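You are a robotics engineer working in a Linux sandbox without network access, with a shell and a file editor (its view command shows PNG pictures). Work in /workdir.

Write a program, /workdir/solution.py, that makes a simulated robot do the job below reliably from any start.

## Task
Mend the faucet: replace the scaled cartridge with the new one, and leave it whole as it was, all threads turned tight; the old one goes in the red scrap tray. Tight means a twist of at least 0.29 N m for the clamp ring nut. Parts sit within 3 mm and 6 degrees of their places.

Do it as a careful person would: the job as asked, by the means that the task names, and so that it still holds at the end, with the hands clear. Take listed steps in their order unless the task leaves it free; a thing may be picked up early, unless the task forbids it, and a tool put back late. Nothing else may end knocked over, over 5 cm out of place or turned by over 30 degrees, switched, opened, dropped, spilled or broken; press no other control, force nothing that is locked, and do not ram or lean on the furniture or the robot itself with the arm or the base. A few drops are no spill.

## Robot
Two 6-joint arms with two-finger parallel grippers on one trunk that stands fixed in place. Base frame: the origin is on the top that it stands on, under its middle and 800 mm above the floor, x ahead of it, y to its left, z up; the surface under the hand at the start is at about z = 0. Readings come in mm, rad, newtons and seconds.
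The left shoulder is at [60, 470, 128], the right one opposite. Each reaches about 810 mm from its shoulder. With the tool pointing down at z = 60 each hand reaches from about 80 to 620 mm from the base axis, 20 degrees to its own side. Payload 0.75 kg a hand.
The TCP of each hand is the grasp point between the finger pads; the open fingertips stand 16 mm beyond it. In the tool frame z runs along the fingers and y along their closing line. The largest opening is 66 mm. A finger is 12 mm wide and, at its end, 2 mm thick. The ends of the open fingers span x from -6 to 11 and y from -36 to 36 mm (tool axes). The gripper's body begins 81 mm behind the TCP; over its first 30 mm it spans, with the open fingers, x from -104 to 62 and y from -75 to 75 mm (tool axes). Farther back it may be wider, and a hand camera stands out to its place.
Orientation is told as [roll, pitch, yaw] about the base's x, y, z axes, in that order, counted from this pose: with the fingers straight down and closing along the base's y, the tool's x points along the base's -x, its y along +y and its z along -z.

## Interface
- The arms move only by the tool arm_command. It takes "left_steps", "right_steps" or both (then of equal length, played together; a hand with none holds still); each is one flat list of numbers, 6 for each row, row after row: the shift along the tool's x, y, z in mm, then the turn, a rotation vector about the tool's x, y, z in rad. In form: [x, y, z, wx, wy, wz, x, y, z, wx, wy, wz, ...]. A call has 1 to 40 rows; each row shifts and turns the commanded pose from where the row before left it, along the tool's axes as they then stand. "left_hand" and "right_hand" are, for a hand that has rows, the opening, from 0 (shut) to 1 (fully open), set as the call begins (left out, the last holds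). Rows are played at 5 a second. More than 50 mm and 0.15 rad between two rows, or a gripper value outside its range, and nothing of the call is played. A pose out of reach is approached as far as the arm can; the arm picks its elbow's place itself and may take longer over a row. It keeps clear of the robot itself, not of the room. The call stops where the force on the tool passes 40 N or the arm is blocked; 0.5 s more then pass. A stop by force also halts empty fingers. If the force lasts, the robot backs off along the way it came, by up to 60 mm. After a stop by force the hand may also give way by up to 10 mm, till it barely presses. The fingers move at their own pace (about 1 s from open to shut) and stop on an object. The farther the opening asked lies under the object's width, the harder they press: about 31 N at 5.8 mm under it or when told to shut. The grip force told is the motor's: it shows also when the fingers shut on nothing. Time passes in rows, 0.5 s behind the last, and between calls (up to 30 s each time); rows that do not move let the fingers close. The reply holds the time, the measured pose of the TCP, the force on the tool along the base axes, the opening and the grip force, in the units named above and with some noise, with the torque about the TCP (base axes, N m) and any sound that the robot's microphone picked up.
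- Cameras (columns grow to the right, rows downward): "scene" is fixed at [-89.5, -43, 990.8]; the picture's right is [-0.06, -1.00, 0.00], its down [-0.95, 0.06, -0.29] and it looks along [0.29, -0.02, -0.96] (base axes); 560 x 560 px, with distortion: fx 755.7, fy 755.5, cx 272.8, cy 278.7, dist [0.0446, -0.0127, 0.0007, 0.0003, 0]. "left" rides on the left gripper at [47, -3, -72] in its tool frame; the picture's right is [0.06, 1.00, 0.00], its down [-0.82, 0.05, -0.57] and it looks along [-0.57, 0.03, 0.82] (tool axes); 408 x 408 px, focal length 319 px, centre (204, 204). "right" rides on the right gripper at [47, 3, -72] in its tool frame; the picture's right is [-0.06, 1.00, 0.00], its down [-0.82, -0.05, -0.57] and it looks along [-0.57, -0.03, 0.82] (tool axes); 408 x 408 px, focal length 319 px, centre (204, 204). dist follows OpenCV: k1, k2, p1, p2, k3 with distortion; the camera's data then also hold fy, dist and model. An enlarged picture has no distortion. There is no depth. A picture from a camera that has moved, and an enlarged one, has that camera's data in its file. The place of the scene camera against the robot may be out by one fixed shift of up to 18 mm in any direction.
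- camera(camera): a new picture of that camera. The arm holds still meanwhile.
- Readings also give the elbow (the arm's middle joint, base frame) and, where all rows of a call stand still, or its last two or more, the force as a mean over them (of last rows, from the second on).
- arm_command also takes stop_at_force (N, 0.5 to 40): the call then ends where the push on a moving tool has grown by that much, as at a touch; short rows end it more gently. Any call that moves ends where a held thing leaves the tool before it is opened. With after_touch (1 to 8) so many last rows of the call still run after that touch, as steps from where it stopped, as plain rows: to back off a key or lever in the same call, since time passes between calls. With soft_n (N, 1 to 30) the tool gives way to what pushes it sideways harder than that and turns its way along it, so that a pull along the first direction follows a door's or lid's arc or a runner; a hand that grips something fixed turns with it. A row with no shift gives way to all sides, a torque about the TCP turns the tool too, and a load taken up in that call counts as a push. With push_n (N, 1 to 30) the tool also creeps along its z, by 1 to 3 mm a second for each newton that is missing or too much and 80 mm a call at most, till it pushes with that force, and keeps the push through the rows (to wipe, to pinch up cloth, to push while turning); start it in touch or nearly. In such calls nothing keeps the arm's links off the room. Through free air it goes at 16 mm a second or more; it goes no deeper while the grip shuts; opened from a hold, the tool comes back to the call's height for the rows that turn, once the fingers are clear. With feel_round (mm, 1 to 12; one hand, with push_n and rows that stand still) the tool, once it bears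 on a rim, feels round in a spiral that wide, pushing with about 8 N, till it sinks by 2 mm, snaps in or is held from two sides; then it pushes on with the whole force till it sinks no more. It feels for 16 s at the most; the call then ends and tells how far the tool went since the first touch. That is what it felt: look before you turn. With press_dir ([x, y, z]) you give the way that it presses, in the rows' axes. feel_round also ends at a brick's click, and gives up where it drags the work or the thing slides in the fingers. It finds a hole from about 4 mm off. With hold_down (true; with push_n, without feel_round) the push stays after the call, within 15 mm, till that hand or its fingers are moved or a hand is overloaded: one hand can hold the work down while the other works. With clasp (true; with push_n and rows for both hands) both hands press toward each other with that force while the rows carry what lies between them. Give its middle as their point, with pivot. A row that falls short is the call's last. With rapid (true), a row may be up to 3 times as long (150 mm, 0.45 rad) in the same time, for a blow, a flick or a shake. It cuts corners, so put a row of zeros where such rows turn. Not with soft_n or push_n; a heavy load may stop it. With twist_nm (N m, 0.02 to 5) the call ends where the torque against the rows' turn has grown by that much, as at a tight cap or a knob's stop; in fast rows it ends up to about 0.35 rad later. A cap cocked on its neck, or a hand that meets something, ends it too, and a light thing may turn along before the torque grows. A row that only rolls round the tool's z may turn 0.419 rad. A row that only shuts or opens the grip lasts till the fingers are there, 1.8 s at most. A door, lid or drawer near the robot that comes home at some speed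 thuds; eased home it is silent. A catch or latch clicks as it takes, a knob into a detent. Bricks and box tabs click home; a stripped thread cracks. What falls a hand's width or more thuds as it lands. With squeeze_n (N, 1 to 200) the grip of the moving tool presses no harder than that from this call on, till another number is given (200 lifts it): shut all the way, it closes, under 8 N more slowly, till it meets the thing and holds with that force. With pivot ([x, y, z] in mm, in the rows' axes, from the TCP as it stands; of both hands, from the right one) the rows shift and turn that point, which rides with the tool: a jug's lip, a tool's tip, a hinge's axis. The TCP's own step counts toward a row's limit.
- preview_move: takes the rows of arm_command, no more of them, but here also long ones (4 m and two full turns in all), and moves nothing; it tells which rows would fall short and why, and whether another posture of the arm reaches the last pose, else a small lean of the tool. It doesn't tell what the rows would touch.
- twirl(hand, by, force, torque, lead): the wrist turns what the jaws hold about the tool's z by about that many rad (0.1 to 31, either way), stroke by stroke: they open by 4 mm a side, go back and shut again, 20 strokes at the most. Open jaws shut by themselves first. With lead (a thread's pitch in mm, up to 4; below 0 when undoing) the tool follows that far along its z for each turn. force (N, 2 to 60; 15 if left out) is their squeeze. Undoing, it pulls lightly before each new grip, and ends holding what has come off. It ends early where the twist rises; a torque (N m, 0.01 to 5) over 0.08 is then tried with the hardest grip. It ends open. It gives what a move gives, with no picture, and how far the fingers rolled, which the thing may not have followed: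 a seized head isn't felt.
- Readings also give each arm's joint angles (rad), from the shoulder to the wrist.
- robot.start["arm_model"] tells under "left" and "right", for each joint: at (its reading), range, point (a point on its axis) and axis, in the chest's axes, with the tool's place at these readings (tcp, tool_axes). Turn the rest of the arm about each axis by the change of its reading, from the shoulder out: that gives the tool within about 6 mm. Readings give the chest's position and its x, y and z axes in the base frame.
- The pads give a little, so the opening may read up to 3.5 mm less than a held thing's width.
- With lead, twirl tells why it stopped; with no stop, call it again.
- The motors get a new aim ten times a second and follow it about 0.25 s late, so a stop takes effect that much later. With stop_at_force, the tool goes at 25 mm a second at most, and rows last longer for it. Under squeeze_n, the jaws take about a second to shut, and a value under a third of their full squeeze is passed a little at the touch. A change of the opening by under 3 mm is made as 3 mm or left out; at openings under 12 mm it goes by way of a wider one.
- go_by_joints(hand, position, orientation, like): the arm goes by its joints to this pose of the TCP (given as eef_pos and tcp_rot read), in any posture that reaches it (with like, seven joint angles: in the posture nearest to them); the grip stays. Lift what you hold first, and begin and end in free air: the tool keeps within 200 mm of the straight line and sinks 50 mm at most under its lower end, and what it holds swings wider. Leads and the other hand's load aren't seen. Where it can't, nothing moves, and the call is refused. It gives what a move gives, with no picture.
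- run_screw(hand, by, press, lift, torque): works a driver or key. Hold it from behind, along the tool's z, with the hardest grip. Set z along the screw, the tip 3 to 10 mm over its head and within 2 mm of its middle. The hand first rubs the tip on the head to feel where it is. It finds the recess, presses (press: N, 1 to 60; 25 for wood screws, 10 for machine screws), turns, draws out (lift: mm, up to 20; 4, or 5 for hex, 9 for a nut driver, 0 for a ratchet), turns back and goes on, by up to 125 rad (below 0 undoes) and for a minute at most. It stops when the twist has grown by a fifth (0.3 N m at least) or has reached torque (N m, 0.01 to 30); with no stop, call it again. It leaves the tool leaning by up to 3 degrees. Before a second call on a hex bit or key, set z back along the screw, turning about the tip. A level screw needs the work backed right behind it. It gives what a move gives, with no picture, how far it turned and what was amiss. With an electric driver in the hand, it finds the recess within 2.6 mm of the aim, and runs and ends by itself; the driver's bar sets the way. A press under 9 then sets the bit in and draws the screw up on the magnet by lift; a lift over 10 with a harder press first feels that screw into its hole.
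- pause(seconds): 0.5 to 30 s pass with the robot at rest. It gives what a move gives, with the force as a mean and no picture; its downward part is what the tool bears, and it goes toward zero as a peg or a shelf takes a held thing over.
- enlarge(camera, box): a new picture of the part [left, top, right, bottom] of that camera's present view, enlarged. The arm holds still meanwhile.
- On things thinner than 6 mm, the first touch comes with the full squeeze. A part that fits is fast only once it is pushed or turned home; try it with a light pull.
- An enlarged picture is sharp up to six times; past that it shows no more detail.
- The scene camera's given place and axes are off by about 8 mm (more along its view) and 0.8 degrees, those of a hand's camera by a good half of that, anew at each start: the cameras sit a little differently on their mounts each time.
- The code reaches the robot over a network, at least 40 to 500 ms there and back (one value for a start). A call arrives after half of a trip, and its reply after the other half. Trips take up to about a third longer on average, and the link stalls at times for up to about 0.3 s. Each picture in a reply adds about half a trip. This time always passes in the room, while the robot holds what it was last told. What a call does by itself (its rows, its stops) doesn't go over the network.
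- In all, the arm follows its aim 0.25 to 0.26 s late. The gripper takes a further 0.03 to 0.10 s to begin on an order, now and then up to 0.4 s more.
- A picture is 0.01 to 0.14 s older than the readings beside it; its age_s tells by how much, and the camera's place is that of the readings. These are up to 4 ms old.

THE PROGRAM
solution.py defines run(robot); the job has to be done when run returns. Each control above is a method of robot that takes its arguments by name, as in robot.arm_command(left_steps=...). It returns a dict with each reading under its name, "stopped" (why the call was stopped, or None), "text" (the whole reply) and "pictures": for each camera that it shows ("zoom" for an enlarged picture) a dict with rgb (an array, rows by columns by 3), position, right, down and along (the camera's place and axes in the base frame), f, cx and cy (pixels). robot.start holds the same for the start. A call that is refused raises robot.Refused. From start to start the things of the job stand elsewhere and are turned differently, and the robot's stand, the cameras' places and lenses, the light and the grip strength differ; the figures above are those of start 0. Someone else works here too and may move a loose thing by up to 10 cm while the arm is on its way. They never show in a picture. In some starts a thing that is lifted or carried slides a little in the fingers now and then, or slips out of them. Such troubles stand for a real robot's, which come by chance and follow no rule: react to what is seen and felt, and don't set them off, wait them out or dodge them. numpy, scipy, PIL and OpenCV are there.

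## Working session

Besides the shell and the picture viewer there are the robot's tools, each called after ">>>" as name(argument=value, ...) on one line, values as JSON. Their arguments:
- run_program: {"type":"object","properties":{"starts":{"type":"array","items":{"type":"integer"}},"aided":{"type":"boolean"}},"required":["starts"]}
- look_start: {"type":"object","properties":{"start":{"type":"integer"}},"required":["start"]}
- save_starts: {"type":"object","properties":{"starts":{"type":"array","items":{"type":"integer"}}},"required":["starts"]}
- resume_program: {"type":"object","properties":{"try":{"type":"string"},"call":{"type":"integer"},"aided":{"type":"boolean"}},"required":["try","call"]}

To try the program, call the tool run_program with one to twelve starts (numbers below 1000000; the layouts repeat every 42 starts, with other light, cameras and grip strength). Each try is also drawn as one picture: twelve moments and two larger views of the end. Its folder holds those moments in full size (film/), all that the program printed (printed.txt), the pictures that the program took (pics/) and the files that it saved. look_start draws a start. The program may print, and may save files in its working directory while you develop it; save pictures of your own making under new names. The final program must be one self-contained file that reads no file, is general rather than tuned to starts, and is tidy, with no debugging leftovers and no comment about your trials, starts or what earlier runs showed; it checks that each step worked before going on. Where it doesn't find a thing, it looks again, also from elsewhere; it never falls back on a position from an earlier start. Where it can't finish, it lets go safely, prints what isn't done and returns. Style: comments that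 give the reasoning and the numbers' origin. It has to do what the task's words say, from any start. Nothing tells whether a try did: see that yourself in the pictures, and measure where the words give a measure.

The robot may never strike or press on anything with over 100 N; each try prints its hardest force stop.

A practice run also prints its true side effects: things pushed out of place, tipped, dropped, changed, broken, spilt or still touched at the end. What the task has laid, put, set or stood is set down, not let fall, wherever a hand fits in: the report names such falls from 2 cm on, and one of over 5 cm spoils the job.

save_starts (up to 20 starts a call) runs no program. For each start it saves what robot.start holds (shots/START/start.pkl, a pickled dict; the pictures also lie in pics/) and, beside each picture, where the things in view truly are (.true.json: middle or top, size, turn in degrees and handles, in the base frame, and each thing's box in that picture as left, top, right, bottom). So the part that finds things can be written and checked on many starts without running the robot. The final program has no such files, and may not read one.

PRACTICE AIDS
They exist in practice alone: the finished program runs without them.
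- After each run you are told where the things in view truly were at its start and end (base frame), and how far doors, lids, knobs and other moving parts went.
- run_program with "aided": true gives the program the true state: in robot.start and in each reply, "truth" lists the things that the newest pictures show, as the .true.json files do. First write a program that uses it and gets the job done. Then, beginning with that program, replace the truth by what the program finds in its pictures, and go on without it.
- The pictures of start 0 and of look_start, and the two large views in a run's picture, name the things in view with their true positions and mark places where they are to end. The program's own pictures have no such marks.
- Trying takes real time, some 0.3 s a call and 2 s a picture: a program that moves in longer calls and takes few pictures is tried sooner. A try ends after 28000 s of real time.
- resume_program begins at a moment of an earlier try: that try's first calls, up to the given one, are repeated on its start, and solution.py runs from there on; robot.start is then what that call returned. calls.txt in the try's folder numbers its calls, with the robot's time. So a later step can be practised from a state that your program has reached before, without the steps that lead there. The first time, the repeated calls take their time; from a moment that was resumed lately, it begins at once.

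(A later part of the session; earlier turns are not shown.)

View /workdir/dev/m0.png

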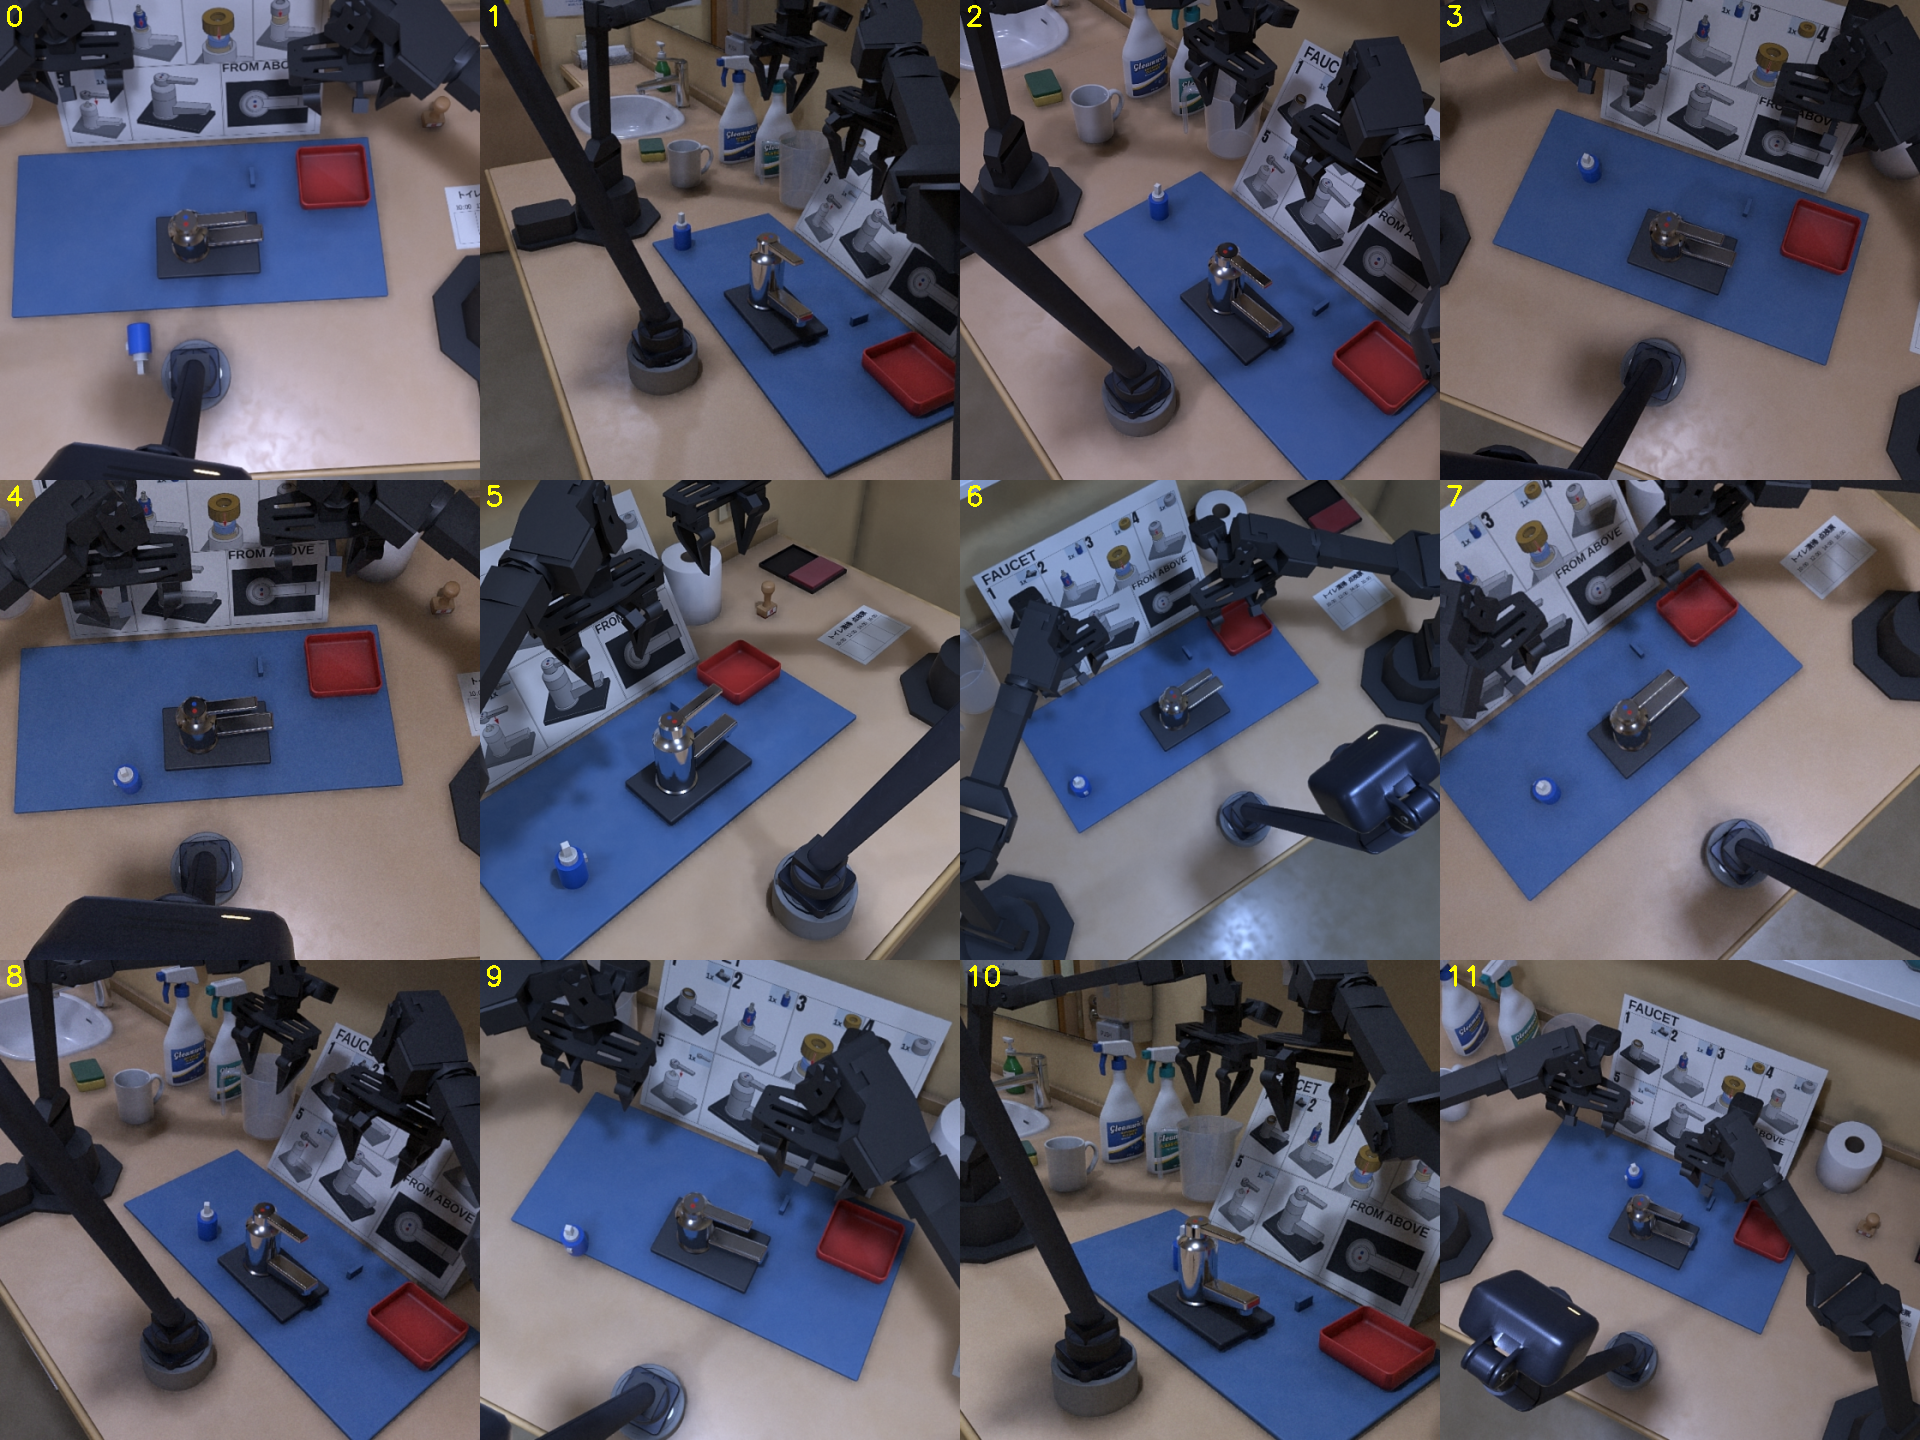

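View /workdir/dev/m2.png

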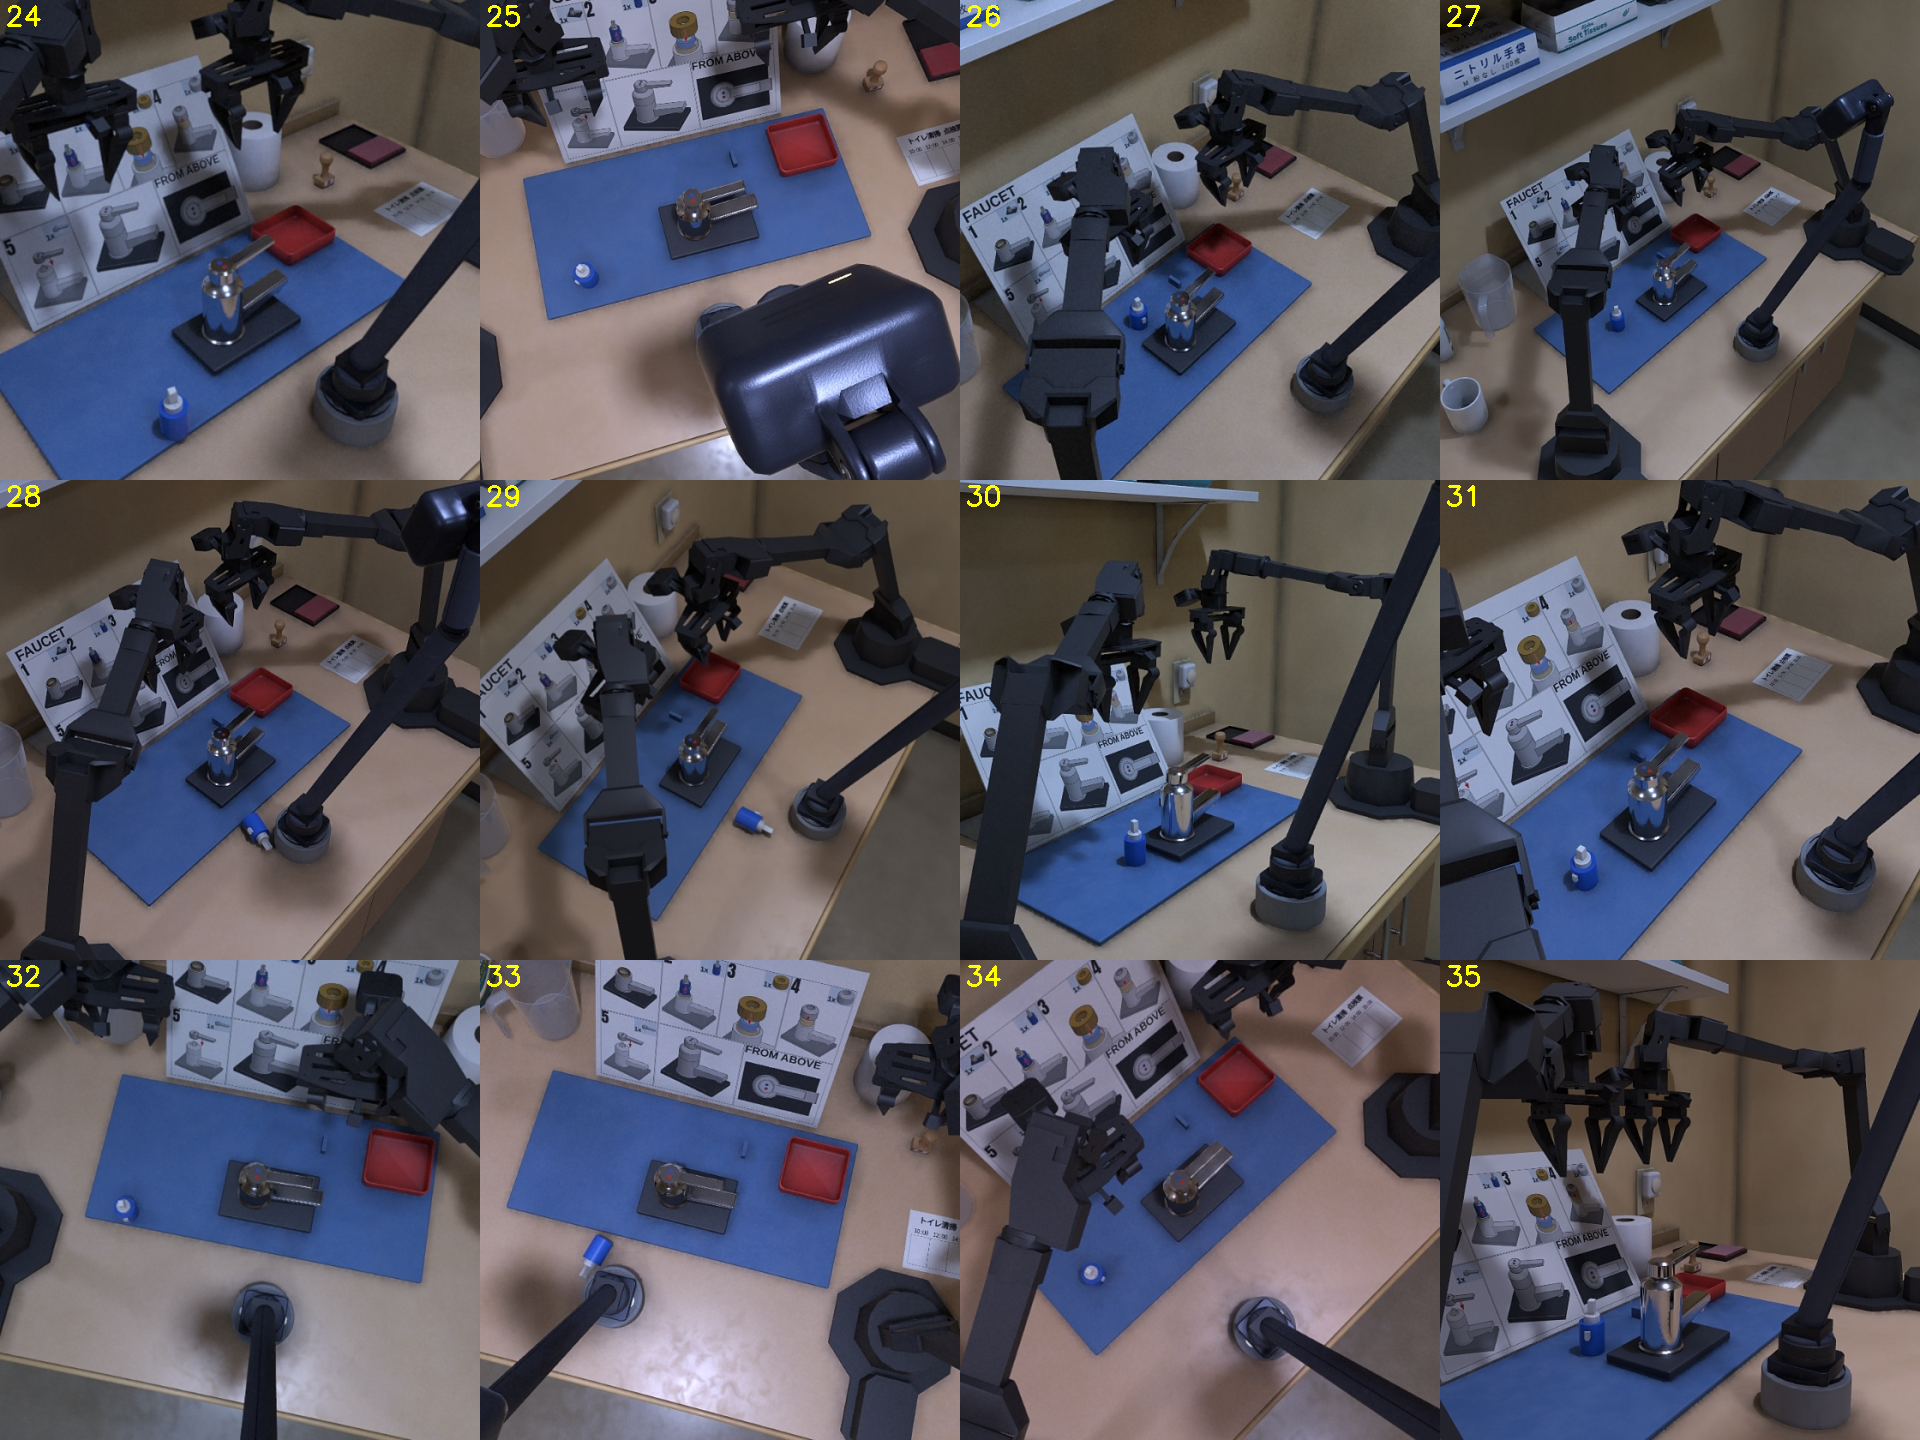

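```bash
cd /workdir; cat > solution.py <<'E'
import numpy as np, cv2, json
from scipy.spatial.transform import Rotation as Rot
R0=np.diag([-1.,1,-1])
def save(n,p): cv2.imwrite(n+'.png',p['rgb'][:,:,::-1])
def run(robot):
    print(robot.start.get('truth'))
    print([m for m in dir(robot) if not m.startswith('_')])
    r=robot.go_by_joints(hand='left',position=[250,330,300],orientation=[0,0,0]); print(r['text'])
    r=robot.go_by_joints(hand='right',position=[250,-330,300],orientation=[0,0,0]); print(r['text'])
    r=robot.camera(camera='scene'); print(r['text'], r.keys())
    for i,b in enumerate([[40,0,220,180],[200,0,400,200],[170,220,320,370],[120,360,210,450],[260,180,330,250]]):
        r=robot.enlarge(camera='scene',box=b); print(r['text']); print({k:(v if k!='rgb' else v.shape) for k,v in r['pictures']['zoom'].items()})
E
```

```text
(no output)
```

>>> run_program(starts=[0], aided=true)

```text
start 0: the program ran to its end; ended at 5 s after 8 calls; force stops 0; side effects: none; picture: runs/005_start0/film.png
truly, at the start (base frame, mm): new cartridge middle [44.0, 85.0, 17.0], turned 93.0 degrees; dome cover middle [200.0, 0.0, 102.0], turned -90.0 degrees; faucet handle middle [200.0, -34.0, 136.0], turned -90.0 degrees; scrap top [300.0, -230.0, 13.0], turned -90.0 degrees; faucet leaflet middle [483.0, -10.0, 133.0], turned -90.0 degrees; red scrap tray middle [300.0, -230.0, 23.0], turned -90.0 degrees; faucet body middle [200.0, -28.0, 52.0], turned -90.0 degrees; blue work board middle [240.0, -10.0, 13.0], turned -90.0 degrees; measuring jug middle [470.0, 320.0, 73.0], turned 140.0 degrees; new toilet roll middle [510.0, -320.0, 57.0], turned 0.0 degrees; check stamp middle [400.0, -410.0, 35.0], turned -90.0 degrees; cleaning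 check card middle [230.0, -490.0, 0.0], turned -88.0 degrees
truly, at the end (base frame, mm): new cartridge middle [44.0, 85.0, 17.0], turned 93.0 degrees; dome cover middle [200.0, 0.0, 102.0], turned -90.0 degrees; faucet handle middle [200.0, -34.0, 136.0], turned -90.0 degrees; scrap top [300.0, -230.0, 13.0], turned -90.0 degrees; red scrap tray middle [300.0, -230.0, 23.0], turned -90.0 degrees; check stamp middle [400.0, -410.0, 35.0], turned -90.0 degrees; measuring jug middle [470.0, 320.0, 73.0], turned 140.0 degrees; cleaning check card middle [230.0, -490.0, 0.0], turned -88.0 degrees; new toilet roll middle [510.0, -320.0, 57.0], turned 0.0 degrees; night light middle [575.0, -510.0, 163.0], turned -90.0 degrees; faucet body middle [200.0, -28.0, 52.0], turned -90.0 degrees; ink pad middle [414.0, -575.0, 7.0], turned 0.0 degrees; blue work board middle [240.0, -10.0, 13.0], turned -90.0 degrees; faucet leaflet middle [483.0, -10.0, 133.0], turned -90.0 degrees; ink pad lid middle [485.0, -575.0, 2.0], turned to 180.0 degrees (shut 0.0, open 180.0)
truly, parts that move: ink pad lid turns from 0 (shut) to 180 (open) degrees: 180 at the start, 180 to 180 on the way, 180 at the end
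02]
right_width: 65.9
right_finger_force: 0.0
right_joint angles: [0.857, -0.005, 0.0, 1.361, 0.005, 1.805, 0.853]
right_elbow: [98.0, -425.9, 428.1]
chest position: [-0.1, -0.0, 128.1]
chest axes: [[1.0, 0.0, 0.0], [0.0, 1.0, 0.0], [0.0, 0.0, 1.0]]
clock: 3.0
left_eef_pos: [250.9, 328.3, 296.5]
left_tcp_rot: [0.007, 0.013, -0.002]
left_contact_force: [3.9, -4.4, 5.1]
left_moment: [0.14, 0.08, 0.09]
left_width: 65.9
left_finger_force: 0.1
left_joint angles: [0.637, -0.367, 0.0, 1.712, 0.002, 1.81, 0.635]
left_elbow: [17.9, 501.2, 429.0]
right_eef_pos: [251.3, -326.8, 296.9]
right_tcp_rot: [-0.007, 0.012, -0.002]
right_contact_force: [2.9, 4.7, 3.8]
right_moment: [0.13, -0.08, -0.04]
right_width: 65.9
right_finger_force: 0.1
right_joint angles: [0.641, -0.363, 0.0, 1.709, 0.003, 1.81, 0.642]
right_elbow: [19.2, -500.2, 429.9]
chest position: [-0.1, -0.0, 128.1]
chest axes: [[1.0, 0.0, 0.0], [0.0, 1.0, 0.0], [0.0, 0.0, 1.0]]
taken dict_keys(['stopped', 'text', 'taken', 'truth', 'pictures'])
3.13 times; it has an f, cx and cy of its own
{'position': array([-89.5, -43. , 990.8]), 'right': array([-0.0579, -0.9983,  0.    ]), 'down': array([-0.9541,  0.0553, -0.2942]), 'along': array([ 0.2937, -0.017 , -0.9557]), 'f': 2361.7, 'cx': 724.2, 'cy': 866.9, 'age_s': 0.123, 'rgb': (560, 560, 3)}
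2.80 times; it has an f, cx and cy of its own
{'position': array([-89.5, -43. , 990.8]), 'right': array([-0.0579, -0.9983,  0.    ]), 'down': array([-0.9541,  0.0553, -0.2942]), 'along': array([ 0.2937, -0.017 , -0.9557]), 'f': 2119.5, 'cx': 203.9, 'cy': 779.0, 'age_s': 0.1, 'rgb': (560, 560, 3)}
3.73 times; it has an f, cx and cy of its own
{'position': array([-89.5, -43. , 990.8]), 'right': array([-0.0579, -0.9983,  0.    ]), 'down': array([-0.9541,  0.0553, -0.2942]), 'along': array([ 0.2937, -0.017 , -0.9557]), 'f': 2822.5, 'cx': 383.5, 'cy': 219.0, 'age_s': 0.13, 'rgb': (560, 560, 3)}
6.24 times; it has an f, cx and cy of its own
{'position': array([-89.5, -43. , 990.8]), 'right': array([-0.0579, -0.9983,  0.    ]), 'down': array([-0.9541,  0.0553, -0.2942]), 'along': array([ 0.2937, -0.017 , -0.9557]), 'f': 4712.7, 'cx': 950.6, 'cy': -505.6, 'age_s': 0.124, 'rgb': (560, 560, 3)}
7.99 times; it has an f, cx and cy of its own
{'position': array([-89.5, -43. , 990.8]), 'right': array([-0.0579, -0.9983,  0.    ]), 'down': array([-0.9541,  0.0553, -0.2942]), 'along': array([ 0.2937, -0.017 , -0.9557]), 'f': 6041.2, 'cx': 102.5, 'cy': 788.9, 'age_s': 0.1, 'rgb': (560, 560, 3)}
```

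```bash
cd /workdir; ls -R runs/005_start0; cat runs/005_start0/calls.txt; head -c 3000 runs/005_start0/printed.txt | tail -c 1200; cat > dev/mont.py <<'E'
import sys,cv2,numpy as np,glob,os
out=sys.argv[1]; cols=int(sys.argv[2]); sz=int(sys.argv[3]); fs=sys.argv[4:]
ims=[]
for f in fs:
    im=cv2.imread(f); h,w=im.shape[:2]; s=sz/max(h,w)
    im=cv2.resize(im,(int(w*s),int(h*s)),interpolation=cv2.INTER_AREA if s<1 else cv2.INTER_CUBIC)
    c=np.zeros((sz,sz,3),np.uint8); c[:im.shape[0],:im.shape[1]]=im
    cv2.putText(c,os.path.basename(f)[:-4],(4,16),0,0.5,(0,255,255),1); ims.append(c)
while len(ims)%cols: ims.append(np.zeros((sz,sz,3),np.uint8))
cv2.imwrite(out,np.vstack([np.hstack(ims[i:i+cols]) for i in range(0,len(ims),cols)]))
E
python3 dev/mont.py dev/a.png 3 560 runs/005_start0/pics/*zoom*.png
```

```text
runs/005_start0:
calls.txt
film
film.png
pics
printed.txt
solution.py

runs/005_start0/film:
00_0s.png
01_0s.png
02_0s.png
03_3s.png
04_3s.png
05_3s.png
06_3s.png
07_3s.png
08_3s.png
09_5s.png
10_5s.png
11_5s.png

runs/005_start0/pics:
000_left.json
000_left.png
000_right.json
000_right.png
000_scene.json
000_scene.png
003_scene.json
003_scene.png
004_zoom.json
004_zoom.png
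005_zoom.json
005_zoom.png
006_zoom.json
006_zoom.png
007_zoom.json
007_zoom.png
008_zoom.json
008_zoom.png
1 1.7 s go_by_joints
2 3.0 s go_by_joints
3 3.2 s camera
4 3.6 s enlarge
5 3.9 s enlarge
6 4.2 s enlarge
7 4.6 s enlarge
8 4.9 s enlarge
orce: [4.3, -4.7, 5.7]
left_moment: [0.12, 0.04, 0.09]
left_width: 65.9
left_finger_force: 0.1
left_joint angles: [0.637, -0.365, 0.0, 1.71, 0.002, 1.812, 0.635]
left_elbow: [19.1, 501.0, 430.0]
right_eef_pos: [287.0, -206.9, 292.8]
right_tcp_rot: [-0.011, 0.014, 0.003]
right_contact_force: [-1.0, -0.9, -0.4]
right_moment: [-0.03, -0.02, -0.02]
right_width: 65.9
right_finger_force: 0.0
right_joint angles: [0.857, -0.005, 0.0, 1.361, 0.005, 1.805, 0.853]
right_elbow: [98.0, -425.9, 428.1]
chest position: [-0.1, -0.0, 128.1]
chest axes: [[1.0, 0.0, 0.0], [0.0, 1.0, 0.0], [0.0, 0.0, 1.0]]
clock: 3.0
left_eef_pos: [250.9, 328.3, 296.5]
left_tcp_rot: [0.007, 0.013, -0.002]
left_contact_force: [3.9, -4.4, 5.1]
left_moment: [0.14, 0.08, 0.09]
left_width: 65.9
left_finger_force: 0.1
left_joint angles: [0.637, -0.367, 0.0, 1.712, 0.002, 1.81, 0.635]
left_elbow: [17.9, 501.2, 429.0]
right_eef_pos: [251.3, -326.8, 296.9]
right_tcp_rot: [-0.007, 0.012, -0.002]
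right_contact_force: [2.9, 4.7, 3.8]
right_moment: [0.13, -0.08, -0.04]
right_width: 65.9
right_finger_force: 0.1
right_joint angles: [0.641, -0.363, 0.0, 1.709, 0.003, 1.81, 0.642]
right_elbow: [19.2, -500.2, 429.9]
chest position: [-0.
```

View /workdir/dev/a.png

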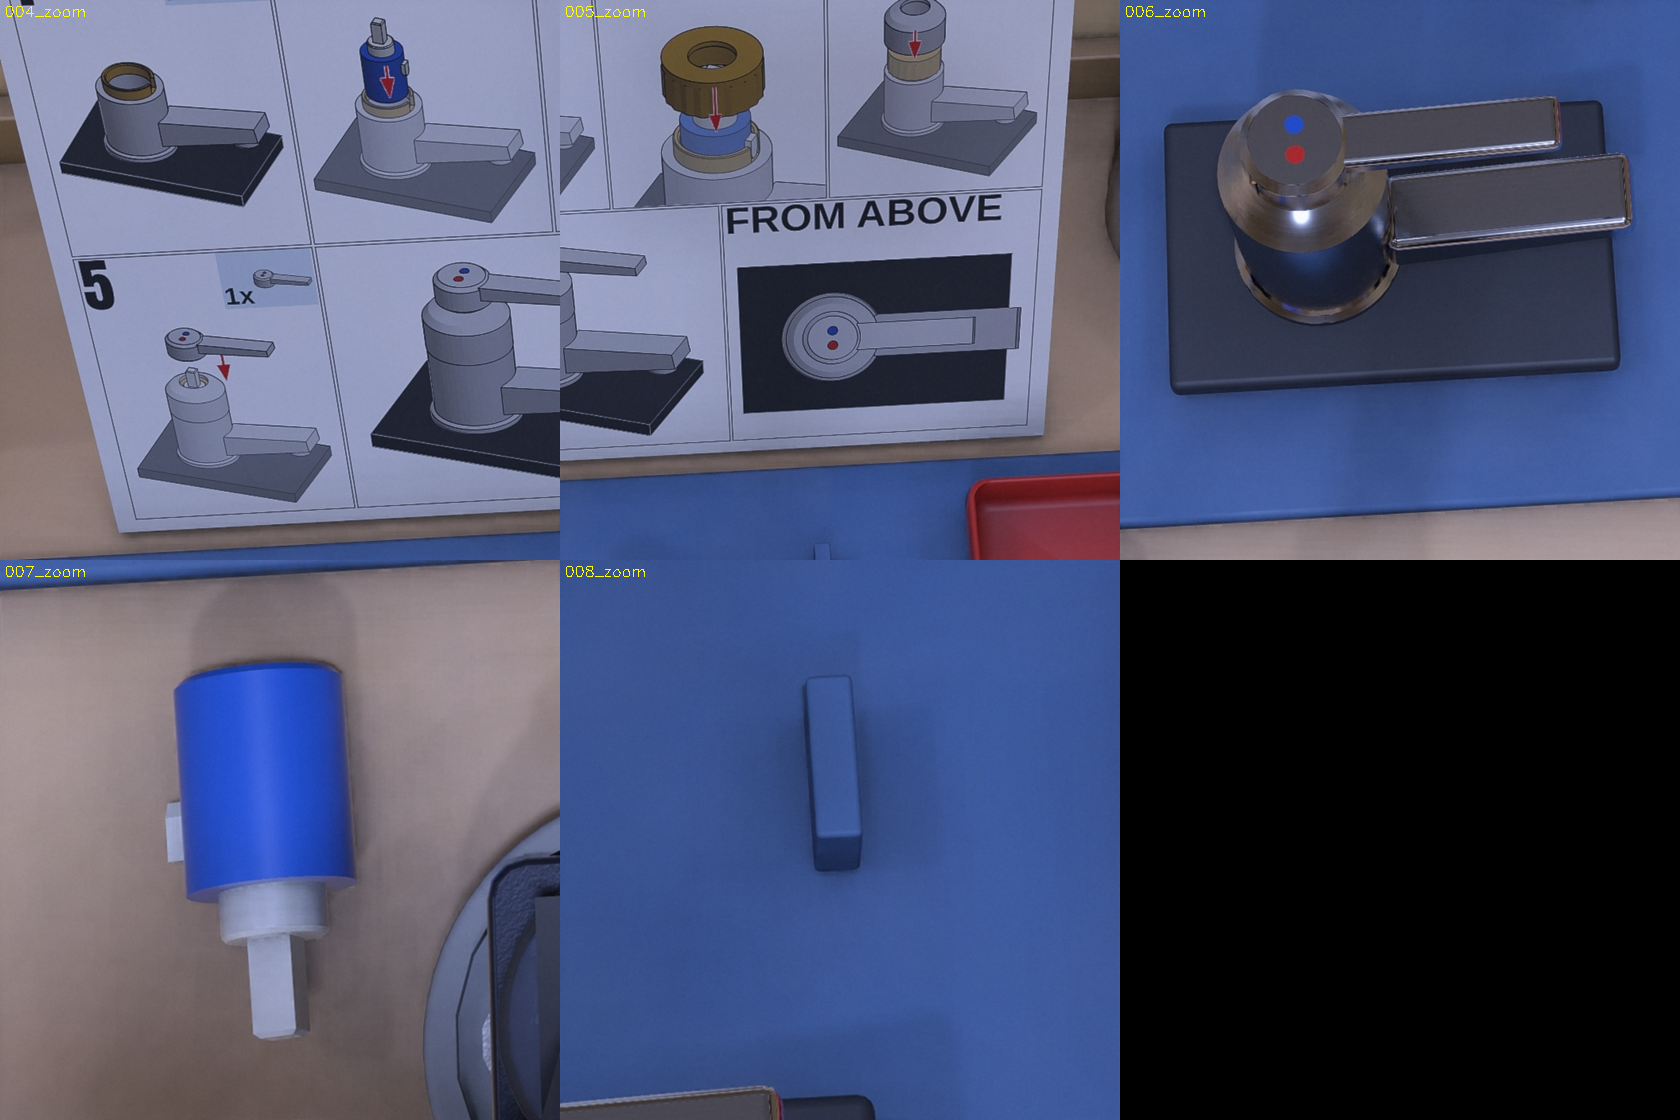

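```bash
cd /workdir; cat > solution.py <<'E'
import numpy as np, cv2, json, pickle, time
from scipy.spatial.transform import Rotation as Rot
R0=np.diag([-1.,1,-1])
LOG=[]
def rot(rpy): return Rot.from_euler('xyz',rpy).as_matrix()@R0
def run(robot):
    def rec(tag,r,**k):
        LOG.append((tag,{a:b for a,b in r.items() if a!='pictures'},k)); return r
    def show(tag,r): print(tag,r['clock'],r['left_eef_pos'],r['left_tcp_rot'],r['left_contact_force'],list(r.get('pictures',{})))
    t=time.time()
    r=robot.go_by_joints(hand='right',position=[250,-330,300],orientation=[0,0,0])
    r=robot.go_by_joints(hand='left',position=[200,0,220],orientation=[0,0,0]); show('go',r)
    r=robot.arm_command(left_steps=[0]*6); show('zero',r); print(r['text'],time.time()-t)
    for i in range(2):
        r=robot.arm_command(left_steps=[0]*6); show('zero',r)
    for ax in range(3):
        for sg,n in ((1,6),(-1,12),(1,6)):
            for i in range(n):
                st=[0]*6; st[ax]=sg*1.0
                r=robot.arm_command(left_steps=st); show(f'ax{ax} {sg}',r)
    print(time.time()-t)
    r=robot.camera(camera='left')
    print(time.time()-t)
E
```

```text
(no output)
```

>>> run_program(starts=[4], aided=true)

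```text
start 4: the program ran to its end; ended at 74 s after 78 calls; force stops 0; side effects: none; picture: runs/006_start4/film.png
truly, at the start (base frame, mm): new cartridge middle [137.0, 108.0, 46.0], turned 108.0 degrees; dome cover middle [200.0, 0.0, 102.0], turned -90.0 degrees; faucet handle middle [200.0, -34.0, 136.0], turned -90.0 degrees; scrap top [300.0, -230.0, 13.0], turned -90.0 degrees; faucet body middle [200.0, -28.0, 52.0], turned -90.0 degrees; blue work board middle [240.0, -10.0, 13.0], turned -90.0 degrees; faucet leaflet middle [483.0, -10.0, 133.0], turned -90.0 degrees; red scrap tray middle [300.0, -230.0, 23.0], turned -90.0 degrees; new toilet roll middle [510.0, -320.0, 57.0], turned 0.0 degrees; check stamp middle [400.0, -410.0, 35.0], turned -90.0 degrees; measuring jug middle [470.0, 320.0, 73.0], turned 140.0 degrees; cleaning check card middle [230.0, -490.0, 0.0], turned -88.0 degrees
truly, at the end (base frame, mm): new cartridge middle [137.0, 108.0, 46.0], turned 108.0 degrees; dome cover middle [200.0, 0.0, 102.0], turned -90.0 degrees; faucet handle middle [200.0, -34.0, 136.0], turned -90.0 degrees; scrap top [300.0, -230.0, 13.0], turned -90.0 degrees; faucet body middle [200.0, -28.0, 52.0], turned -90.0 degrees; blue work board middle [240.0, -10.0, 13.0], turned -90.0 degrees; red scrap tray middle [300.0, -230.0, 23.0], turned -90.0 degrees; faucet leaflet middle [483.0, -10.0, 133.0], turned -90.0 degrees; check stamp middle [400.0, -410.0, 35.0], turned -90.0 degrees; cleaning check card middle [230.0, -490.0, 0.0], turned -88.0 degrees; new toilet roll middle [510.0, -320.0, 57.0], turned 0.0 degrees; night light middle [575.0, -510.0, 163.0], turned -90.0 degrees; measuring jug middle [470.0, 320.0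, 73.0], turned 140.0 degrees
5, 13.9, -5.0] []
ax1 -1 43.3 [202.0, -2.1, 210.6] [0.024, 0.007, 0.0] [-4.2, 12.4, -5.7] []
ax1 -1 44.3 [202.1, -3.1, 210.7] [0.024, 0.007, 0.0] [-2.7, 12.7, -4.6] []
ax1 -1 45.2 [202.1, -4.4, 210.8] [0.024, 0.007, 0.0] [-3.7, 14.2, -5.7] []
ax1 1 46.2 [202.0, -4.5, 210.9] [0.024, 0.007, 0.0] [-1.1, 6.0, -1.6] []
ax1 1 47.2 [202.2, -4.5, 209.6] [0.024, 0.007, 0.0] [3.3, -7.3, 3.4] []
ax1 1 48.1 [201.9, -4.2, 207.9] [0.028, 0.009, 0.0] [3.2, -9.5, 3.9] []
ax1 1 49.1 [201.7, -3.7, 205.9] [0.032, 0.01, 0.0] [3.7, -11.0, 4.1] []
ax1 1 50.1 [201.4, -2.9, 202.8] [0.038, 0.012, 0.0] [3.6, -15.9, 4.7] []
ax1 1 51.0 [200.9, -2.2, 202.4] [0.038, 0.012, 0.0] [4.3, -15.4, 4.0] []
ax2 1 52.0 [200.8, -1.8, 202.3] [0.038, 0.012, 0.0] [4.4, -14.5, 4.2] []
ax2 1 52.9 [200.9, -1.9, 201.4] [0.038, 0.012, 0.0] [4.2, -14.2, 4.2] []
ax2 1 53.8 [200.8, -2.0, 200.5] [0.038, 0.012, 0.0] [3.8, -16.0, 4.5] []
ax2 1 54.7 [200.9, -2.5, 198.9] [0.038, 0.012, 0.0] [4.0, -14.5, 4.8] []
ax2 1 55.7 [201.0, -2.1, 198.1] [0.038, 0.012, 0.0] [4.3, -14.5, 4.4] []
ax2 1 56.6 [200.9, -1.8, 196.6] [0.038, 0.012, 0.0] [3.6, -14.4, 3.6] []
ax2 -1 57.5 [200.6, -1.0, 196.7] [0.04, 0.012, 0.0] [1.3, -5.7, -1.1] []
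ax2 -1 58.5 [200.6, -0.9, 196.9] [0.04, 0.012, 0.0] [1.1, -4.3, -1.1] []
ax2 -1 59.4 [200.3, -0.2, 198.5] [0.043, 0.014, 0.0] [-1.6, 2.4, -4.6] []
ax2 -1 60.4 [200.4, -0.3, 200.0] [0.042, 0.012, 0.0] [-2.0, 3.4, -4.4] []
ax2 -1 61.3 [200.3, -0.3, 202.0] [0.04, 0.012, 0.0] [-0.2, 4.2, -4.9] []
ax2 -1 62.2 [200.2, -0.2, 203.6] [0.04, 0.012, -0.001] [-1.3, 5.4, -4.7] []
ax2 -1 63.2 [200.2, -0.3, 203.8] [0.039, 0.012, -0.001] [0.1, -0.2, -2.4] []
ax2 -1 64.1 [200.0, 0.3, 204.2] [0.042, 0.012, -0.002] [-1.2, 4.2, -4.7] []
ax2 -1 65.0 [200.0, 0.3, 206.8] [0.038, 0.012, -0.002] [-1.6, 5.8, -4.7] []
ax2 -1 66.0 [200.1, 0.1, 208.7] [0.037, 0.011, -0.002] [-1.6, 6.4, -4.9] []
ax2 -1 66.9 [200.0, 0.4, 210.8] [0.035, 0.011, -0.002] [-1.4, 6.9, -5.0] []
ax2 -1 67.9 [200.4, 0.2, 212.3] [0.035, 0.011, -0.002] [-1.8, 6.9, -4.2] []
ax2 1 68.8 [200.4, 0.1, 212.5] [0.035, 0.011, -0.002] [-0.4, 2.7, -2.3] []
ax2 1 69.8 [200.2, -0.4, 212.5] [0.031, 0.009, -0.002] [1.0, -1.8, 1.0] []
ax2 1 70.7 [200.3, -1.1, 212.3] [0.026, 0.009, -0.002] [2.4, -8.6, 3.8] []
ax2 1 71.6 [200.4, -1.1, 209.7] [0.03, 0.009, -0.002] [3.3, -9.7, 4.0] []
ax2 1 72.5 [200.4, -1.1, 209.7] [0.03, 0.009, -0.002] [0.6, 0.7, -0.4] []
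ax2 1 73.5 [200.5, -1.6, 207.8] [0.028, 0.009, -0.002] [2.9, -9.3, 4.4] []
41.41295289993286
42.20603609085083
```

```bash
cd /workdir; d=$(ls -d runs/*_start4|tail -1); cat $d/printed.txt; ls $d/pics | head
```

```text
go 2.7 [198.9, -0.4, 215.9] [0.014, 0.005, -0.011] [0.1, 0.0, 2.7] []
zero 3.6 [198.8, -0.5, 215.0] [0.014, 0.005, -0.009] [0.4, -1.3, 3.7] []
clock: 3.6
left_eef_pos: [198.8, -0.5, 215.0]
left_tcp_rot: [0.014, 0.005, -0.009]
left_contact_force: [0.4, -1.3, 3.7]
left_mean force: [0.51, -1.61, 3.45]
left_moment: [0.13, 0.03, -0.09]
left_width: 66.1
left_finger_force: 0.0
left_joint angles: [1.283, 0.511, 0.0, 0.88, 0.002, 1.766, 1.274]
left_elbow: [116.1, 279.8, 360.9]
right_eef_pos: [251.0, -328.1, 296.3]
right_tcp_rot: [-0.009, 0.014, 0.003]
right_contact_force: [4.0, 4.7, 2.9]
right_mean force: [3.56, 4.15, 3.85]
right_moment: [0.06, -0.03, -0.11]
right_width: 66.1
right_finger_force: 0.1
right_joint angles: [0.639, -0.365, 0.0, 1.712, 0.002, 1.812, 0.635]
right_elbow: [19.0, -500.2, 429.8]
left joints allow a turn about the tool's z of: [4.189, -1.745]
chest position: [0.1, 0.1, 128.0]
chest axes: [[1.0, 0.0, 0.0], [0.0, 1.0, 0.0], [0.0, 0.0, 1.0]] 2.4651925563812256
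zero 4.6 [198.8, -0.4, 214.8] [0.014, 0.005, -0.009] [0.8, -1.2, 2.6] []
zero 5.5 [198.9, -0.4, 214.5] [0.016, 0.005, -0.009] [0.8, -0.5, 2.6] []
ax0 1 6.5 [199.1, -0.4, 214.4] [0.016, 0.005, -0.007] [0.9, 0.4, 2.0] []
ax0 1 7.4 [199.0, -0.2, 214.0] [0.017, 0.005, -0.005] [0.6, -2.7, 2.6] []
ax0 1 8.3 [198.9, 0.1, 211.9] [0.021, 0.007, -0.004] [1.9, -4.9, 3.5] []
ax0 1 9.3 [198.6, 0.1, 211.8] [0.021, 0.007, 0.0] [2.4, -2.5, 3.3] []
ax0 1 10.2 [198.5, 0.1, 211.6] [0.021, 0.007, 0.0] [1.7, -3.5, 2.9] []
ax0 1 11.2 [197.0, -0.4, 210.6] [0.022, 0.007, -0.002] [2.6, -6.0, 3.7] []
ax0 -1 12.1 [196.9, -0.2, 210.1] [0.022, 0.007, -0.002] [2.2, -7.0, 3.7] []
ax0 -1 13.0 [196.8, 0.1, 210.1] [0.026, 0.007, -0.002] [-2.0, 7.2, -2.7] []
ax0 -1 13.9 [196.7, 0.1, 210.1] [0.026, 0.007, -0.002] [-1.7, 6.4, -3.6] []
ax0 -1 14.9 [196.7, 0.4, 210.3] [0.026, 0.009, -0.002] [-3.3, 8.5, -4.4] []
ax0 -1 15.8 [196.7, 0.5, 210.4] [0.026, 0.009, -0.002] [-3.6, 11.7, -5.3] []
ax0 -1 16.8 [196.9, 0.3, 211.2] [0.026, 0.007, -0.002] [-4.6, 11.9, -4.8] []
ax0 -1 17.7 [197.3, 0.6, 211.1] [0.026, 0.007, -0.002] [-2.2, 6.5, -2.6] []
ax0 -1 18.7 [197.6, 0.2, 211.0] [0.024, 0.007, -0.002] [-4.6, 9.6, -4.7] []
ax0 -1 19.6 [199.7, 0.5, 211.1] [0.024, 0.007, -0.002] [-4.7, 11.4, -4.0] []
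ax0 -1 20.7 [200.0, 0.1, 210.9] [0.026, 0.007, -0.002] [-3.4, 10.4, -4.6] []
ax0 -1 21.6 [201.0, 0.2, 210.8] [0.024, 0.007, -0.002] [-3.5, 7.2, -2.7] []
ax0 -1 22.6 [202.7, 0.8, 211.1] [0.024, 0.007, 0.0] [-4.4, 11.3, -5.2] []
ax0 1 23.5 [202.9, 0.6, 210.9] [0.024, 0.009, 0.0] [-3.4, 9.8, -3.5] []
ax0 1 24.4 [202.9, 0.5, 210.9] [0.024, 0.009, 0.0] [-2.4, 6.4, -1.8] []
ax0 1 25.4 [202.9, 0.5, 210.9] [0.024, 0.007, 0.0] [-1.0, 2.8, -0.4] []
ax0 1 26.3 [203.0, 0.3, 210.8] [0.024, 0.007, 0.0] [0.8, -1.1, 1.6] []
ax0 1 27.3 [203.1, 0.1, 210.3] [0.023, 0.007, 0.0] [0.9, -2.2, 1.7] []
ax0 1 28.2 [203.0, -0.2, 210.2] [0.023, 0.007, 0.0] [2.8, -4.6, 2.8] []
ax1 1 29.2 [202.7, 0.8, 207.6] [0.03, 0.009, 0.0] [3.3, -9.1, 4.4] []
ax1 1 30.1 [202.6, 0.9, 207.5] [0.03, 0.009, 0.0] [2.9, -9.5, 3.8] []
ax1 1 31.1 [202.2, 2.0, 203.4] [0.038, 0.012, 0.0] [4.9, -13.9, 4.1] []
ax1 1 32.0 [201.9, 2.9, 203.1] [0.038, 0.012, 0.0] [4.2, -14.3, 3.1] []
ax1 1 32.9 [201.8, 3.0, 203.1] [0.038, 0.012, 0.0] [4.7, -13.6, 3.3] []
ax1 1 33.9 [201.2, 4.0, 203.6] [0.037, 0.012, 0.0] [4.5, -14.3, 4.3] []
ax1 -1 34.8 [201.1, 4.0, 203.7] [0.037, 0.012, 0.0] [4.4, -14.3, 4.5] []
ax1 -1 35.7 [201.0, 4.1, 203.8] [0.039, 0.012, 0.0] [-1.6, 3.1, -3.3] []
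ax1 -1 36.7 [201.2, 3.9, 205.4] [0.037, 0.011, 0.0] [-1.7, 7.2, -4.7] []
ax1 -1 37.6 [201.2, 3.4, 207.3] [0.031, 0.01, 0.0] [-2.0, 9.2, -5.6] []
ax1 -1 38.6 [201.5, 2.8, 210.0] [0.026, 0.009, 0.0] [-3.5, 11.6, -5.6] []
ax1 -1 39.5 [201.5, 2.2, 211.3] [0.024, 0.007, 0.0] [-3.7, 12.4, -5.0] []
ax1 -1 40.5 [201.8, 0.7, 210.8] [0.024, 0.009, 0.0] [-3.5, 13.7, -4.5] []
ax1 -1 41.4 [201.9, 0.4, 210.6] [0.024, 0.007, 0.0] [-2.9, 13.6, -5.6] []
ax1 -1 42.4 [202.0, -0.8, 210.8] [0.024, 0.007, 0.0] [-3.5, 13.9, -5.0] []
ax1 -1 43.3 [202.0, -2.1, 210.6] [0.024, 0.007, 0.0] [-4.2, 12.4, -5.7] []
ax1 -1 44.3 [202.1, -3.1, 210.7] [0.024, 0.007, 0.0] [-2.7, 12.7, -4.6] []
ax1 -1 45.2 [202.1, -4.4, 210.8] [0.024, 0.007, 0.0] [-3.7, 14.2, -5.7] []
ax1 1 46.2 [202.0, -4.5, 210.9] [0.024, 0.007, 0.0] [-1.1, 6.0, -1.6] []
ax1 1 47.2 [202.2, -4.5, 209.6] [0.024, 0.007, 0.0] [3.3, -7.3, 3.4] []
ax1 1 48.1 [201.9, -4.2, 207.9] [0.028, 0.009, 0.0] [3.2, -9.5, 3.9] []
ax1 1 49.1 [201.7, -3.7, 205.9] [0.032, 0.01, 0.0] [3.7, -11.0, 4.1] []
ax1 1 50.1 [201.4, -2.9, 202.8] [0.038, 0.012, 0.0] [3.6, -15.9, 4.7] []
ax1 1 51.0 [200.9, -2.2, 202.4] [0.038, 0.012, 0.0] [4.3, -15.4, 4.0] []
ax2 1 52.0 [200.8, -1.8, 202.3] [0.038, 0.012, 0.0] [4.4, -14.5, 4.2] []
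ax2 1 52.9 [200.9, -1.9, 201.4] [0.038, 0.012, 0.0] [4.2, -14.2, 4.2] []
ax2 1 53.8 [200.8, -2.0, 200.5] [0.038, 0.012, 0.0] [3.8, -16.0, 4.5] []
ax2 1 54.7 [200.9, -2.5, 198.9] [0.038, 0.012, 0.0] [4.0, -14.5, 4.8] []
ax2 1 55.7 [201.0, -2.1, 198.1] [0.038, 0.012, 0.0] [4.3, -14.5, 4.4] []
ax2 1 56.6 [200.9, -1.8, 196.6] [0.038, 0.012, 0.0] [3.6, -14.4, 3.6] []
ax2 -1 57.5 [200.6, -1.0, 196.7] [0.04, 0.012, 0.0] [1.3, -5.7, -1.1] []
ax2 -1 58.5 [200.6, -0.9, 196.9] [0.04, 0.012, 0.0] [1.1, -4.3, -1.1] []
ax2 -1 59.4 [200.3, -0.2, 198.5] [0.043, 0.014, 0.0] [-1.6, 2.4, -4.6] []
ax2 -1 60.4 [200.4, -0.3, 200.0] [0.042, 0.012, 0.0] [-2.0, 3.4, -4.4] []
ax2 -1 61.3 [200.3, -0.3, 202.0] [0.04, 0.012, 0.0] [-0.2, 4.2, -4.9] []
ax2 -1 62.2 [200.2, -0.2, 203.6] [0.04, 0.012, -0.001] [-1.3, 5.4, -4.7] []
ax2 -1 63.2 [200.2, -0.3, 203.8] [0.039, 0.012, -0.001] [0.1, -0.2, -2.4] []
ax2 -1 64.1 [200.0, 0.3, 204.2] [0.042, 0.012, -0.002] [-1.2, 4.2, -4.7] []
ax2 -1 65.0 [200.0, 0.3, 206.8] [0.038, 0.012, -0.002] [-1.6, 5.8, -4.7] []
ax2 -1 66.0 [200.1, 0.1, 208.7] [0.037, 0.011, -0.002] [-1.6, 6.4, -4.9] []
ax2 -1 66.9 [200.0, 0.4, 210.8] [0.035, 0.011, -0.002] [-1.4, 6.9, -5.0] []
ax2 -1 67.9 [200.4, 0.2, 212.3] [0.035, 0.011, -0.002] [-1.8, 6.9, -4.2] []
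ax2 1 68.8 [200.4, 0.1, 212.5] [0.035, 0.011, -0.002] [-0.4, 2.7, -2.3] []
ax2 1 69.8 [200.2, -0.4, 212.5] [0.031, 0.009, -0.002] [1.0, -1.8, 1.0] []
ax2 1 70.7 [200.3, -1.1, 212.3] [0.026, 0.009, -0.002] [2.4, -8.6, 3.8] []
ax2 1 71.6 [200.4, -1.1, 209.7] [0.03, 0.009, -0.002] [3.3, -9.7, 4.0] []
ax2 1 72.5 [200.4, -1.1, 209.7] [0.03, 0.009, -0.002] [0.6, 0.7, -0.4] []
ax2 1 73.5 [200.5, -1.6, 207.8] [0.028, 0.009, -0.002] [2.9, -9.3, 4.4] []
41.41295289993286
42.20603609085083
000_left.json
000_left.png
000_right.json
000_right.png
000_scene.json
000_scene.png
091_left.json
091_left.png
```

```bash
cd /workdir; python3 dev/mont.py dev/a.png 2 700 runs/006_start4/pics/091_left.png runs/006_start4/film/11*.png; python3 -c "
import cv2;print(cv2.imread('runs/006_start4/film.png').shape)"; ls runs/006_start4/film
```

```text
(1000, 1280, 3)
00_0s.png
01_6s.png
02_17s.png
03_23s.png
04_28s.png
05_34s.png
06_45s.png
07_51s.png
08_57s.png
09_62s.png
10_73s.png
11_74s.png
```

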